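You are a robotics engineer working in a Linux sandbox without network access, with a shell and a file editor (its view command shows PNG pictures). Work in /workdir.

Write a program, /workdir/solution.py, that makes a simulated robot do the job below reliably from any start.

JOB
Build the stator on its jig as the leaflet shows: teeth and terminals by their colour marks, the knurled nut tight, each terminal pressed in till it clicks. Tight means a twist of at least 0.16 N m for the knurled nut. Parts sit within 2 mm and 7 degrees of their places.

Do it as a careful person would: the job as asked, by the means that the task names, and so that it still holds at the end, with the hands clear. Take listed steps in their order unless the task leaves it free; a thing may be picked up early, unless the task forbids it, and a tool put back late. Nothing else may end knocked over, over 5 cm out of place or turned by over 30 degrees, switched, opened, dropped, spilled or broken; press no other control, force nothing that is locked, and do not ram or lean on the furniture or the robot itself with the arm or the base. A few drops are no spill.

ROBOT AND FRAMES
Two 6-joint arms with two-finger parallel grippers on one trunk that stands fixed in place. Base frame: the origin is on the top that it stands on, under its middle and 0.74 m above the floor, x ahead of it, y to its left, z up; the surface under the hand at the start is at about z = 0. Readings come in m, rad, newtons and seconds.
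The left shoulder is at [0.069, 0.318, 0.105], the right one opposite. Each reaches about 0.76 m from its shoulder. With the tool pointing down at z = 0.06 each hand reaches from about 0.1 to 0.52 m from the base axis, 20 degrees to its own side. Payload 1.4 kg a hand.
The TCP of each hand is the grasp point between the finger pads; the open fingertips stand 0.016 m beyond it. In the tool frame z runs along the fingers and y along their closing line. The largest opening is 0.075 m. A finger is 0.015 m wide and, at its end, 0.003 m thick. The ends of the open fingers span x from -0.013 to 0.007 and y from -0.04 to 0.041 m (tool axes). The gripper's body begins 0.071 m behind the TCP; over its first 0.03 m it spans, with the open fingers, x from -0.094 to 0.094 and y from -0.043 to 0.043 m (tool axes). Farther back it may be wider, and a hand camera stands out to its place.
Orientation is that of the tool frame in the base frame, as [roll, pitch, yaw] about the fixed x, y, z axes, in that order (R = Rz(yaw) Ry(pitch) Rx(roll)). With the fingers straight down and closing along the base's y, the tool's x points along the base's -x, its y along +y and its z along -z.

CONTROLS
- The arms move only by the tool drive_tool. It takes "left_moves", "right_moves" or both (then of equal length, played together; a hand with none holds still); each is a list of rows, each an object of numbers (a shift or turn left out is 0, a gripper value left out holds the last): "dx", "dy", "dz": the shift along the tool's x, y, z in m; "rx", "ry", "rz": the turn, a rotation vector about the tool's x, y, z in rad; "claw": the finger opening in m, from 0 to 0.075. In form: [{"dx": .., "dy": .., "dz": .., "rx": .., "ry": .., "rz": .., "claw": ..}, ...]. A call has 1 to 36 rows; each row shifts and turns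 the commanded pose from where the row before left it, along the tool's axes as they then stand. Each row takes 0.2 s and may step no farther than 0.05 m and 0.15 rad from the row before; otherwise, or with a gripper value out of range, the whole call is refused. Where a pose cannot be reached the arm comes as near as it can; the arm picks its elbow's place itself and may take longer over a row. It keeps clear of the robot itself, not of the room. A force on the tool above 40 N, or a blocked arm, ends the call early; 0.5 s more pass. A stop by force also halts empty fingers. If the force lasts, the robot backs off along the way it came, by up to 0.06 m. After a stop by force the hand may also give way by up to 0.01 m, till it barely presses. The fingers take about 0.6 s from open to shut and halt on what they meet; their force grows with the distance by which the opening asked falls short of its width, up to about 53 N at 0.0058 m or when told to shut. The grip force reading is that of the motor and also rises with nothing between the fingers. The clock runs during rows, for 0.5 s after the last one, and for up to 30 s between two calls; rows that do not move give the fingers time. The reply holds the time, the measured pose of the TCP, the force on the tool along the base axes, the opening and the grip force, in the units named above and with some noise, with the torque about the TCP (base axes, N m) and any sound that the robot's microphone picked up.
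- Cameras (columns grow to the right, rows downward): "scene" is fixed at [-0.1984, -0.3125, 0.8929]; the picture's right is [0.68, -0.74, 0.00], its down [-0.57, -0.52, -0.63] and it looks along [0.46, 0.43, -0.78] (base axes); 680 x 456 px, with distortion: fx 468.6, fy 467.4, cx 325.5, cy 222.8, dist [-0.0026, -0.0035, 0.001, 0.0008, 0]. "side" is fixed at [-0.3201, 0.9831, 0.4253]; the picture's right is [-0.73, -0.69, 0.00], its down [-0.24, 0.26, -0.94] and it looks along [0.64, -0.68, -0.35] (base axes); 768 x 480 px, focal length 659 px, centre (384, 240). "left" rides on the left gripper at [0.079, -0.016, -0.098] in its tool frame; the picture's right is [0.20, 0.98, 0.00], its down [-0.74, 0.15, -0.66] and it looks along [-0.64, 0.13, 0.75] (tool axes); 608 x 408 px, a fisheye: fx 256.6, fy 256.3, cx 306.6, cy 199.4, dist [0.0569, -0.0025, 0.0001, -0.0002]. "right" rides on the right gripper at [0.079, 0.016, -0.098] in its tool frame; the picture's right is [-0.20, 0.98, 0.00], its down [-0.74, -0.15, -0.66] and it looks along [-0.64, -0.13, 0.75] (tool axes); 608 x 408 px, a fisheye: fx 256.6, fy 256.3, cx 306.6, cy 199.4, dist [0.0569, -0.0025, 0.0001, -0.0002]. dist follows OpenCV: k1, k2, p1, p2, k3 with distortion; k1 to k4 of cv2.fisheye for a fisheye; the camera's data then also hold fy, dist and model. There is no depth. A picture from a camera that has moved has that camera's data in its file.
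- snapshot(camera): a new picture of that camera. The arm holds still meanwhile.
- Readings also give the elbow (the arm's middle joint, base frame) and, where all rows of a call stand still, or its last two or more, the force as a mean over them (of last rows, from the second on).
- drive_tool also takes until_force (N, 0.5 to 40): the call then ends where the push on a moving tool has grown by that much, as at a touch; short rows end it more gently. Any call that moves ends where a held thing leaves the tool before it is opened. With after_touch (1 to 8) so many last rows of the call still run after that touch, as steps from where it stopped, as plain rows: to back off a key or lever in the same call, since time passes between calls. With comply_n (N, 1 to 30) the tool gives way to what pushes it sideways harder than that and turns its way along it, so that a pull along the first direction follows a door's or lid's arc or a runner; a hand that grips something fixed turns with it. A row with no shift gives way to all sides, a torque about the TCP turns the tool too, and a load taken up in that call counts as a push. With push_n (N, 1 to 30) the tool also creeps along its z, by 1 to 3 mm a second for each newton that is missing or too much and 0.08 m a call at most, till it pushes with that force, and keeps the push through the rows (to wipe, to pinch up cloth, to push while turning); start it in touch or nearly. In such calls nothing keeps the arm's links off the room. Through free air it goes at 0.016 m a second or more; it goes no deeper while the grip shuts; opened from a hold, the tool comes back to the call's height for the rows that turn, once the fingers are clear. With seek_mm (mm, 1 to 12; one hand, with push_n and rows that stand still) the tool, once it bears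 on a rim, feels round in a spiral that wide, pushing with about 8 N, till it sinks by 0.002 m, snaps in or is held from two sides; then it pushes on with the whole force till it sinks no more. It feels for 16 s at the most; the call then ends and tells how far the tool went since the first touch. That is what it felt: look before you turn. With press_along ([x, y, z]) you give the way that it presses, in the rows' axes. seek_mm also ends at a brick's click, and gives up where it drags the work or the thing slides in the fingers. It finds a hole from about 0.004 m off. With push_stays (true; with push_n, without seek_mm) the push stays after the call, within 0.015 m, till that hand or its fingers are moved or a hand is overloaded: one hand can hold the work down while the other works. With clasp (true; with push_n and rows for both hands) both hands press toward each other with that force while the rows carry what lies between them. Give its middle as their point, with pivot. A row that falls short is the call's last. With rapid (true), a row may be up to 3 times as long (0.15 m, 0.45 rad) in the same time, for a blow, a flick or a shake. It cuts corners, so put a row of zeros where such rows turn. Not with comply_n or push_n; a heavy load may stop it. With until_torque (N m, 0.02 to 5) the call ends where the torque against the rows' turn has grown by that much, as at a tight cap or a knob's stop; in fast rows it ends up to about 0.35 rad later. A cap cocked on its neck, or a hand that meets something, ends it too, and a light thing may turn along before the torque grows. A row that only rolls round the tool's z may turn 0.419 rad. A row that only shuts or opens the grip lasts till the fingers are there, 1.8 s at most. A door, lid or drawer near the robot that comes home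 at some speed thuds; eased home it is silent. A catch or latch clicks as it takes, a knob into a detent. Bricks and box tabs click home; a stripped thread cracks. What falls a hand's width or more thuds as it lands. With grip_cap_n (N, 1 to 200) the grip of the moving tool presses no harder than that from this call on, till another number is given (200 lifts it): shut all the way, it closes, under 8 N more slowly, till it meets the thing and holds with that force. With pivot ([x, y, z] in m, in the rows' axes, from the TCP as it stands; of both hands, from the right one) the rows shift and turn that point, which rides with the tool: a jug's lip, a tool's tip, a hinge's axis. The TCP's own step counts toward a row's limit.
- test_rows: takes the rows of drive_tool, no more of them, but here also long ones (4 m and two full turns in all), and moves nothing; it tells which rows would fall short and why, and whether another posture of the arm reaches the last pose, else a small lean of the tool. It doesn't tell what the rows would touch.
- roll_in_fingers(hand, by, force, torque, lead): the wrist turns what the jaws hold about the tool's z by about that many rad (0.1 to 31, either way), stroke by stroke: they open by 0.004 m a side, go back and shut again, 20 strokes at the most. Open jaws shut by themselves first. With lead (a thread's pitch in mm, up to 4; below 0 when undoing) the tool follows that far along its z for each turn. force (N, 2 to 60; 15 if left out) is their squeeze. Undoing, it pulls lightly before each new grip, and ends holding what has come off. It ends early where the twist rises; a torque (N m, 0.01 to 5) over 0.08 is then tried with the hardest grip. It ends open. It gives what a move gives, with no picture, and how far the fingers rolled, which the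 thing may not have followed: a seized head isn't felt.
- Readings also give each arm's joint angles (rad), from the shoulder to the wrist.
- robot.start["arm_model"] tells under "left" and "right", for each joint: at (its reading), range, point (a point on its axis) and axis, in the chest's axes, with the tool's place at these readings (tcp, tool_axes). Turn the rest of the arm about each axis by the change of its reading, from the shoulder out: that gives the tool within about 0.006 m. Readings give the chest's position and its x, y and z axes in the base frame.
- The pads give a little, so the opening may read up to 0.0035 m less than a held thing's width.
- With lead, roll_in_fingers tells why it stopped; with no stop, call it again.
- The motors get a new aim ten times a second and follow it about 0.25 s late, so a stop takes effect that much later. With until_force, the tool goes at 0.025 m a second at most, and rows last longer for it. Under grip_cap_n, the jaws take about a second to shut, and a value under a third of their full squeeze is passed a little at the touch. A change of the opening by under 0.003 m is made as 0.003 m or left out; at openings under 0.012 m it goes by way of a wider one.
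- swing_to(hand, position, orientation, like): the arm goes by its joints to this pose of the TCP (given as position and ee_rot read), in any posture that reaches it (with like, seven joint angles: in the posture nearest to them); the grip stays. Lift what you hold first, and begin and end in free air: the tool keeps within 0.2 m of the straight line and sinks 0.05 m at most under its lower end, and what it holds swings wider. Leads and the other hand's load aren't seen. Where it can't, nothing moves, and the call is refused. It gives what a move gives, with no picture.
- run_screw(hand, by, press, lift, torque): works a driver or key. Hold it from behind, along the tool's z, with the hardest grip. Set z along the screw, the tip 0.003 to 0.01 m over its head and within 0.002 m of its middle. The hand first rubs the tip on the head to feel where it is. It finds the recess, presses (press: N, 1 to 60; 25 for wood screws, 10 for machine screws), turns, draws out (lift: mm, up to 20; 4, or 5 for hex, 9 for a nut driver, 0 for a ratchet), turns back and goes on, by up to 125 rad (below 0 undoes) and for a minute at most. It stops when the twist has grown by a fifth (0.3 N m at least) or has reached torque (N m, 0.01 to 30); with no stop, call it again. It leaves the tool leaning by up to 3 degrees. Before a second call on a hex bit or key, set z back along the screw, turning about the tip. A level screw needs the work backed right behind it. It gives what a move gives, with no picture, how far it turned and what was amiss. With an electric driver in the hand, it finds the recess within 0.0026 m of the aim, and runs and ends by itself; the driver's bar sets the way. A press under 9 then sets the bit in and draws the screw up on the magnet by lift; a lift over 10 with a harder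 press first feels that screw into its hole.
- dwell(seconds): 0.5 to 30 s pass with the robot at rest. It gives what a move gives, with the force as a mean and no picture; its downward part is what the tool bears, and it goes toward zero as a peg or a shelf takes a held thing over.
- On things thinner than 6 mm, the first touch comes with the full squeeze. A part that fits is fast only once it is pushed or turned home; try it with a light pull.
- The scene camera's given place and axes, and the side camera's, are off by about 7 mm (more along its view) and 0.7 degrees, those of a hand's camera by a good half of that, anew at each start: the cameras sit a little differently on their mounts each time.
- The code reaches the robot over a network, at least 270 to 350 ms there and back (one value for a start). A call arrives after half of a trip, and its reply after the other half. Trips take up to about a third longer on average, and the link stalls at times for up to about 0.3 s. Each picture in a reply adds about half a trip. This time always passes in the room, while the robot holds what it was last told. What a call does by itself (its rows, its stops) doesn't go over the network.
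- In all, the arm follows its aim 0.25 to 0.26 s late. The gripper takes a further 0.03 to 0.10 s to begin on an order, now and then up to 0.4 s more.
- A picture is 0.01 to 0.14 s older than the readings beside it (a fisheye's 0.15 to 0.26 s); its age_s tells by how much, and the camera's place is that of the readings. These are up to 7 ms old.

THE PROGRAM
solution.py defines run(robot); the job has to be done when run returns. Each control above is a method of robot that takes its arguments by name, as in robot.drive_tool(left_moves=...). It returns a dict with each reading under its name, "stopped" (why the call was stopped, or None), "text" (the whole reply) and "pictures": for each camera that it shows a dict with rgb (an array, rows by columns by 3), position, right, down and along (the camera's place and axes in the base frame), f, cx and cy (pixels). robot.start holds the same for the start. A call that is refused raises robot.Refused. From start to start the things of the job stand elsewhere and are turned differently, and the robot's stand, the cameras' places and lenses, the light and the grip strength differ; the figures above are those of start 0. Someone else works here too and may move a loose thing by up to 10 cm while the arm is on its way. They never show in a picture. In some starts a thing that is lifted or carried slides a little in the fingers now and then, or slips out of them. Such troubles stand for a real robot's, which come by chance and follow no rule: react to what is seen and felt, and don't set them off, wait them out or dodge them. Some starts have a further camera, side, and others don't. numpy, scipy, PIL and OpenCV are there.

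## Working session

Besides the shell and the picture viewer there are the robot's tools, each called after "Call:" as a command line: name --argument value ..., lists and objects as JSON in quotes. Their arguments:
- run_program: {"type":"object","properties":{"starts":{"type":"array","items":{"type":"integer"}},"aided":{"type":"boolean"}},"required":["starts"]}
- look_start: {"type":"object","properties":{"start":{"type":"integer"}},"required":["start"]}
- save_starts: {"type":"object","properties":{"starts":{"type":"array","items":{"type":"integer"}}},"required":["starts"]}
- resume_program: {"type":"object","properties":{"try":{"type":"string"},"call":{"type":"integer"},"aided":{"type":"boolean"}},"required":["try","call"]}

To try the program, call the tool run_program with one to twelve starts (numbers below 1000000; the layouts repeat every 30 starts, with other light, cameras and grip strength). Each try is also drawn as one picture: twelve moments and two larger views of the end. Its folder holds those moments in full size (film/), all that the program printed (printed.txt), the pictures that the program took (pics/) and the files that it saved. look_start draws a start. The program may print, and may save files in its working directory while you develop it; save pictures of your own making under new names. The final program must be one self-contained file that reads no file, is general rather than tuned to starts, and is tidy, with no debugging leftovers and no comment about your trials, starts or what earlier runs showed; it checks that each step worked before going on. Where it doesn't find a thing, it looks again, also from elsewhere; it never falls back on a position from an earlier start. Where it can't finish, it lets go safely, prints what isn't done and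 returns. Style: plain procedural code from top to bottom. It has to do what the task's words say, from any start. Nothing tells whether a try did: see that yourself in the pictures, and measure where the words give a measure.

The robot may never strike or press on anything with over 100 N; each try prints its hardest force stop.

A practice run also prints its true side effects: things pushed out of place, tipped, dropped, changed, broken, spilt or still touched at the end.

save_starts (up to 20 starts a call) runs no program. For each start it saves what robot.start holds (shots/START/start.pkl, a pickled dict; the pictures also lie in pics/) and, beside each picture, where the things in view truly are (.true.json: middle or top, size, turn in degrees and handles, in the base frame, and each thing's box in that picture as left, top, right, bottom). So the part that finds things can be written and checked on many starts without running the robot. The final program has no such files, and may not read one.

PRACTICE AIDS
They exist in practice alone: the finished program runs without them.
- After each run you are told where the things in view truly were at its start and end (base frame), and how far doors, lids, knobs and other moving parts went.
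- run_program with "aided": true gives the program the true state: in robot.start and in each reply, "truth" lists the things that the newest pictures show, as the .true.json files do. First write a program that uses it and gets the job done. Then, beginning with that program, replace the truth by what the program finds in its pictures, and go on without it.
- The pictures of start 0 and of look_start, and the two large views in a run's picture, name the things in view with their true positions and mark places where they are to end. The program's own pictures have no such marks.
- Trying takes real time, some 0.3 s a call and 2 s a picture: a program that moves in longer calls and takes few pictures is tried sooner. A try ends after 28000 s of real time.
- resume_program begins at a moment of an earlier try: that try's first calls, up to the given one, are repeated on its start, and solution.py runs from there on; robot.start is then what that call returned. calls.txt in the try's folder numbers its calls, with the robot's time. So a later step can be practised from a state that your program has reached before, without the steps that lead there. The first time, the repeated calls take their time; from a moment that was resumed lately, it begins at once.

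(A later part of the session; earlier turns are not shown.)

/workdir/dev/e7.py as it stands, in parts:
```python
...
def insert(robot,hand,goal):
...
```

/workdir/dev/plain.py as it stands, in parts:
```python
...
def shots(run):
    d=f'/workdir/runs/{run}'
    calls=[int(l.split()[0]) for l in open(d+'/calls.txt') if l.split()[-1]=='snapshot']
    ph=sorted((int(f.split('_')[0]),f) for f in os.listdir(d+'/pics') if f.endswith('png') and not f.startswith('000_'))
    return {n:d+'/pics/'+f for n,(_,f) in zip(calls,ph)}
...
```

Call:
run_program --starts '[361,334,335,336]'

```text
start 361: the program ran to its end; ended at 1878 s after 1010 calls; force stops 0; side effects: none; picture: runs/057_start361/film.png
truly, at the start (base frame, m): red wound tooth middle [0.413, 0.262, 0.031], turned 82.0 degrees; red wound tooth middle [0.135, 0.413, 0.031], turned 116.0 degrees; yellow wound tooth middle [0.459, 0.338, 0.031], turned -25.0 degrees; yellow wound tooth middle [0.175, 0.578, 0.031], turned -106.0 degrees; blue wound tooth middle [0.129, -0.172, 0.031], turned -76.0 degrees; blue wound tooth middle [0.351, 0.374, 0.031], turned -19.0 degrees; red wound tooth middle [0.147, 0.478, 0.031], turned 162.0 degrees; red wound tooth middle [0.456, -0.051, 0.031], turned 137.0 degrees; yellow wound tooth middle [0.123, 0.104, 0.031], turned -110.0 degrees; yellow wound tooth middle [0.427, -0.122, 0.031], turned 24.0 degrees; blue wound tooth middle [0.127, 0.352, 0.031], turned -85.0 degrees; blue wound tooth middle [0.16, -0.04, 0.031], turned 176.0 degrees; stator sleeve middle [0.274, 0.64, 0.015], turned 90.0 degrees; centring mandrel middle [0.407, 0.506, 0.041], turned -21.0 degrees; connection board middle [0.433, 0.106, 0.008], turned 86.0 degrees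; knurled nut middle [0.37, -0.137, 0.01], turned -148.0 degrees
truly, at the end (base frame, m): red wound tooth middle [0.319, 0.195, 0.046], turned -45.0 degrees; red wound tooth middle [0.261, 0.255, 0.046], turned 135.0 degrees; yellow wound tooth middle [0.33, 0.214, 0.046], turned -15.0 degrees; yellow wound tooth middle [0.33, 0.236, 0.046], turned 14.0 degrees; blue wound tooth middle [0.3, 0.264, 0.046], turned 75.0 degrees; blue wound tooth middle [0.261, 0.196, 0.046], turned -135.0 degrees; red wound tooth middle [0.28, 0.265, 0.046], turned 105.0 degrees; red wound tooth middle [0.301, 0.185, 0.046], turned -75.0 degrees; yellow wound tooth middle [0.25, 0.214, 0.046], turned -165.0 degrees; yellow wound tooth middle [0.25, 0.235, 0.046], turned 165.0 degrees; blue wound tooth middle [0.319, 0.254, 0.046], turned 44.0 degrees; blue wound tooth middle [0.279, 0.185, 0.046], turned -105.0 degrees; stator sleeve middle [0.29, 0.225, 0.039], turned -90.0 degrees; centring mandrel middle [0.29, 0.225, 0.065], turned -16.0 degrees; connection board middle [0.291, 0.225, 0.084], turned -90.0 degrees; knurled nut middle [0.29, 0.225, 0.102], turned -111.0 degrees
the left arm would meet the robot, carrying the blue tooth that way
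the left arm would meet the robot, carrying the blue terminal that way
The stator is built.

start 334: the program ran to its end; ended at 1640 s after 920 calls; force stops 0; side effects: none; picture: runs/057_start334/film.png
truly, at the start (base frame, m): red wound tooth middle [0.495, -0.464, 0.031], turned 27.0 degrees; red wound tooth middle [0.399, 0.126, 0.031], turned -9.0 degrees; yellow wound tooth middle [0.142, -0.232, 0.031], turned 178.0 degrees; yellow wound tooth middle [0.125, -0.147, 0.031], turned 110.0 degrees; blue wound tooth middle [0.421, -0.272, 0.031], turned -51.0 degrees; blue wound tooth middle [0.177, 0.061, 0.031], turned -150.0 degrees; red wound tooth middle [0.108, -0.066, 0.031], turned 91.0 degrees; red wound tooth middle [0.393, -0.194, 0.031], turned -136.0 degrees; yellow wound tooth middle [0.441, -0.168, 0.031], turned 72.0 degrees; yellow wound tooth middle [0.172, -0.485, 0.031], turned -113.0 degrees; blue wound tooth middle [0.258, -0.074, 0.016], turned 121.0 degrees; blue wound tooth middle [0.123, -0.435, 0.031], turned -52.0 degrees; stator sleeve middle [0.427, 0.268, 0.015], turned 44.0 degrees; centring mandrel middle [0.414, -0.019, 0.041], turned 2.0 degrees; connection board middle [0.409, -0.367, 0.008], turned -86.0 degrees; knurled nut middle [0.425, -0.516, 0.01], turned 76.0 degrees
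truly, at the end (base frame, m): red wound tooth middle [0.261, -0.146, 0.046], turned 135.0 degrees; red wound tooth middle [0.319, -0.204, 0.046], turned -45.0 degrees; yellow wound tooth middle [0.33, -0.186, 0.046], turned -15.0 degrees; yellow wound tooth middle [0.25, -0.164, 0.046], turned 164.0 degrees; blue wound tooth middle [0.261, -0.205, 0.046], turned -135.0 degrees; blue wound tooth middle [0.301, -0.135, 0.046], turned 76.0 degrees; red wound tooth middle [0.28, -0.136, 0.046], turned 105.0 degrees; red wound tooth middle [0.301, -0.215, 0.046], turned -75.0 degrees; yellow wound tooth middle [0.25, -0.186, 0.046], turned -165.0 degrees; yellow wound tooth middle [0.33, -0.164, 0.046], turned 15.0 degrees; blue wound tooth middle [0.28, -0.215, 0.046], turned -105.0 degrees; blue wound tooth middle [0.319, -0.146, 0.046], turned 46.0 degrees; stator sleeve middle [0.29, -0.176, 0.039], turned -89.0 degrees; centring mandrel middle [0.291, -0.175, 0.065], turned -52.0 degrees; connection board middle [0.29, -0.175, 0.084], turned -90.0 degrees; knurled nut middle [0.291, -0.175, 0.102], turned -39.0 degrees
the left arm would meet the robot, carrying the yellow tooth that way
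the blue tooth has slipped out of the fingers
the red terminal has slipped out of the fingers
The stator is built.

start 335: the program ran to its end; ended at 1999 s after 1094 calls; force stops 0; side effects: none; picture: runs/057_start335/film.png
truly, at the start (base frame, m): red wound tooth middle [0.42, -0.154, 0.031], turned -51.0 degrees; red wound tooth middle [0.439, -0.103, 0.031], turned -154.0 degrees; yellow wound tooth middle [0.434, -0.522, 0.031], turned -176.0 degrees; yellow wound tooth middle [0.116, -0.158, 0.031], turned -47.0 degrees; blue wound tooth middle [0.099, -0.539, 0.031], turned -144.0 degrees; blue wound tooth middle [0.438, -0.208, 0.031], turned -92.0 degrees; red wound tooth middle [0.17, -0.206, 0.031], turned -89.0 degrees; red wound tooth middle [0.36, -0.315, 0.031], turned 54.0 degrees; yellow wound tooth middle [0.166, -0.004, 0.031], turned 128.0 degrees; yellow wound tooth middle [0.168, -0.254, 0.031], turned -161.0 degrees; blue wound tooth middle [0.124, -0.091, 0.031], turned 64.0 degrees; blue wound tooth middle [0.586, -0.428, 0.031], turned -171.0 degrees; stator sleeve middle [0.428, 0.232, 0.015], turned 124.0 degrees; centring mandrel middle [0.406, -0.014, 0.041], turned 86.0 degrees; connection board middle [0.409, -0.416, 0.008], turned -85.0 degrees; knurled nut middle [0.349, -0.521, 0.01], turned 35.0 degrees
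truly, at the end (base frame, m): red wound tooth middle [0.319, -0.204, 0.046], turned -45.0 degrees; red wound tooth middle [0.261, -0.146, 0.046], turned 134.0 degrees; yellow wound tooth middle [0.25, -0.186, 0.046], turned -165.0 degrees; yellow wound tooth middle [0.25, -0.164, 0.046], turned 165.0 degrees; blue wound tooth middle [0.319, -0.146, 0.046], turned 45.0 degrees; blue wound tooth middle [0.279, -0.215, 0.046], turned -105.0 degrees; red wound tooth middle [0.279, -0.136, 0.046], turned 105.0 degrees; yellow wound tooth middle [0.33, -0.164, 0.046], turned 15.0 degrees; yellow wound tooth middle [0.33, -0.185, 0.046], turned -15.0 degrees; blue wound tooth middle [0.26, -0.204, 0.046], turned -135.0 degrees; blue wound tooth middle [0.301, -0.136, 0.046], turned 75.0 degrees; stator sleeve middle [0.29, -0.176, 0.039], turned 90.0 degrees; centring mandrel middle [0.29, -0.175, 0.065], turned 146.0 degrees; connection board middle [0.29, -0.175, 0.084], turned -90.0 degrees; knurled nut middle [0.29, -0.175, 0.102], turned -117.0 degrees; red terminal middle [0.255, -0.175, 0.096], turned -74.0 degrees
the nut doesn't sit in its place
The stator is built.

start 336: the program ran to its end; ended at 1706 s after 928 calls; force stops 0; side effects: none; picture: runs/057_start336/film.png
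truly, at the start (base frame, m): red wound tooth middle [0.047, -0.15, 0.031], turned -142.0 degrees; red wound tooth middle [0.078, -0.046, 0.031], turned -45.0 degrees; yellow wound tooth middle [0.283, -0.674, 0.031], turned -180.0 degrees; yellow wound tooth middle [0.071, 0.171, 0.031], turned -129.0 degrees; blue wound tooth middle [0.069, -0.506, 0.031], turned -17.0 degrees; blue wound tooth middle [0.189, 0.165, 0.031], turned -47.0 degrees; red wound tooth middle [0.407, -0.314, 0.031], turned -12.0 degrees; red wound tooth middle [0.4, -0.146, 0.031], turned -63.0 degrees; yellow wound tooth middle [0.13, -0.134, 0.011], turned 12.0 degrees; yellow wound tooth middle [0.138, -0.646, 0.031], turned 7.0 degrees; blue wound tooth middle [0.362, -0.201, 0.011], turned -16.0 degrees; blue wound tooth middle [0.084, -0.556, 0.031], turned -66.0 degrees; stator sleeve middle [0.342, 0.193, 0.015], turned -164.0 degrees; centring mandrel middle [0.332, -0.049, 0.041], turned -177.0 degrees; connection board middle [0.376, -0.4, 0.008], turned -78.0 degrees; knurled nut middle [0.322, -0.53, 0.01], turned -81.0 degrees
truly, at the end (base frame, m): red wound tooth middle [0.211, -0.196, 0.046], turned 134.0 degrees; red wound tooth middle [0.27, -0.254, 0.046], turned -45.0 degrees; yellow wound tooth middle [0.2, -0.236, 0.046], turned -165.0 degrees; yellow wound tooth middle [0.28, -0.236, 0.046], turned -15.0 degrees; blue wound tooth middle [0.269, -0.196, 0.046], turned 46.0 degrees; blue wound tooth middle [0.211, -0.254, 0.046], turned -135.0 degrees; red wound tooth middle [0.229, -0.186, 0.046], turned 105.0 degrees; red wound tooth middle [0.251, -0.265, 0.046], turned -75.0 degrees; yellow wound tooth middle [0.2, -0.214, 0.046], turned 166.0 degrees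; yellow wound tooth middle [0.28, -0.214, 0.046], turned 17.0 degrees; blue wound tooth middle [0.229, -0.265, 0.046], turned -105.0 degrees; blue wound tooth middle [0.251, -0.186, 0.046], turned 76.0 degrees; stator sleeve middle [0.24, -0.226, 0.039], turned 90.0 degrees; centring mandrel middle [0.24, -0.225, 0.065], turned -150.0 degrees; connection board middle [0.24, -0.225, 0.084], turned -90.0 degrees; knurled nut middle [0.24, -0.225, 0.102], turned 2.0 degrees
the blue tooth has slipped out of the fingers
The stator is built.
```

```bash
cd /workdir; cmp solution.py runs/057_start361/solution.py && echo same-as-tested; python3 dev/unused.py; grep -nE "open\(|pickle|truth|dbg|start [0-9]|import " solution.py | head; python3 - <<'E'
import sys; sys.path.insert(0,'dev'); import plain, cv2, numpy as np
ims=[]
for r in ['057_start361','057_start334','057_start335','057_start336','056_start346','056_start332','056_start333']:
    S=plain.shots(r); im=cv2.imread(S[max(S)])[20:300,150:470]; im=cv2.resize(im,None,fx=1.15,fy=1.15,interpolation=cv2.INTER_CUBIC)
    cv2.putText(im,r[-3:],(5,22),0,0.8,(0,0,255),2); ims.append(im)
ims.append(ims[0]*0)
cv2.imwrite('v/a.png',np.vstack([np.hstack(ims[:4]),np.hstack(ims[4:])]))
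ims=[cv2.imread(f'runs/057_start{s}/film.png')[600:,:640] for s in (361,334,335,336)]
cv2.imwrite('v/b.png',np.vstack([np.hstack(ims[:2]),np.hstack(ims[2:])]))
E
```

```text
same-as-tested
unused globals ['run']
1:import cv2
2:import numpy as np
3:from scipy.linalg import block_diag
4:from scipy.optimize import least_squares
5:from scipy.spatial import ConvexHull
6:from scipy.spatial.transform import Rotation
```

View /workdir/v/a.png

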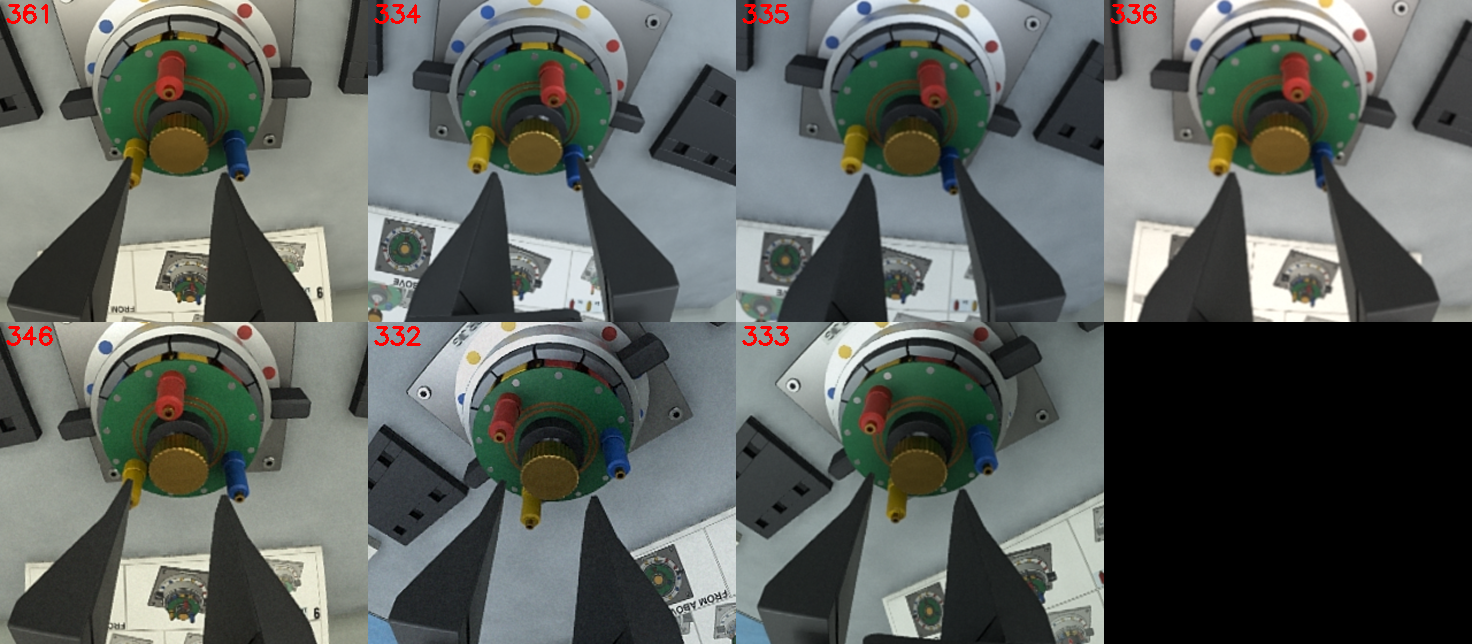

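View /workdir/v/b.png

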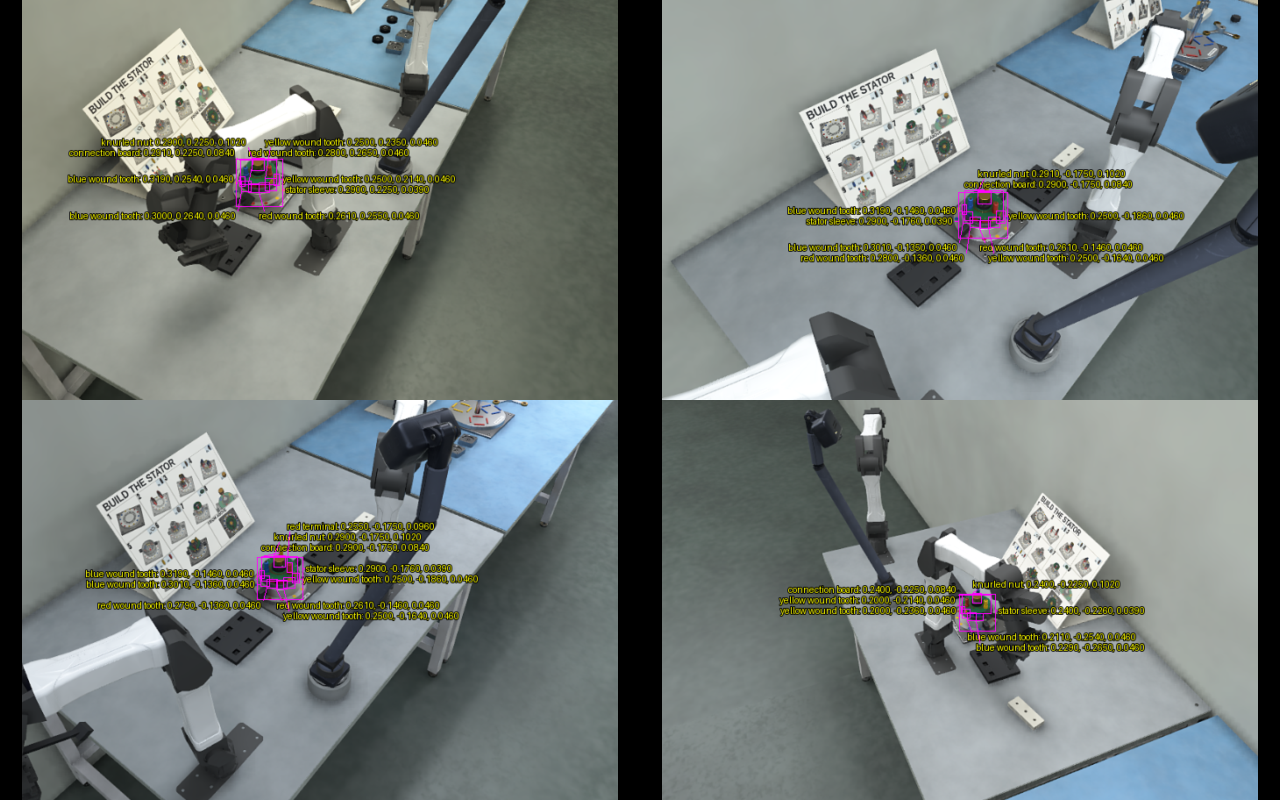

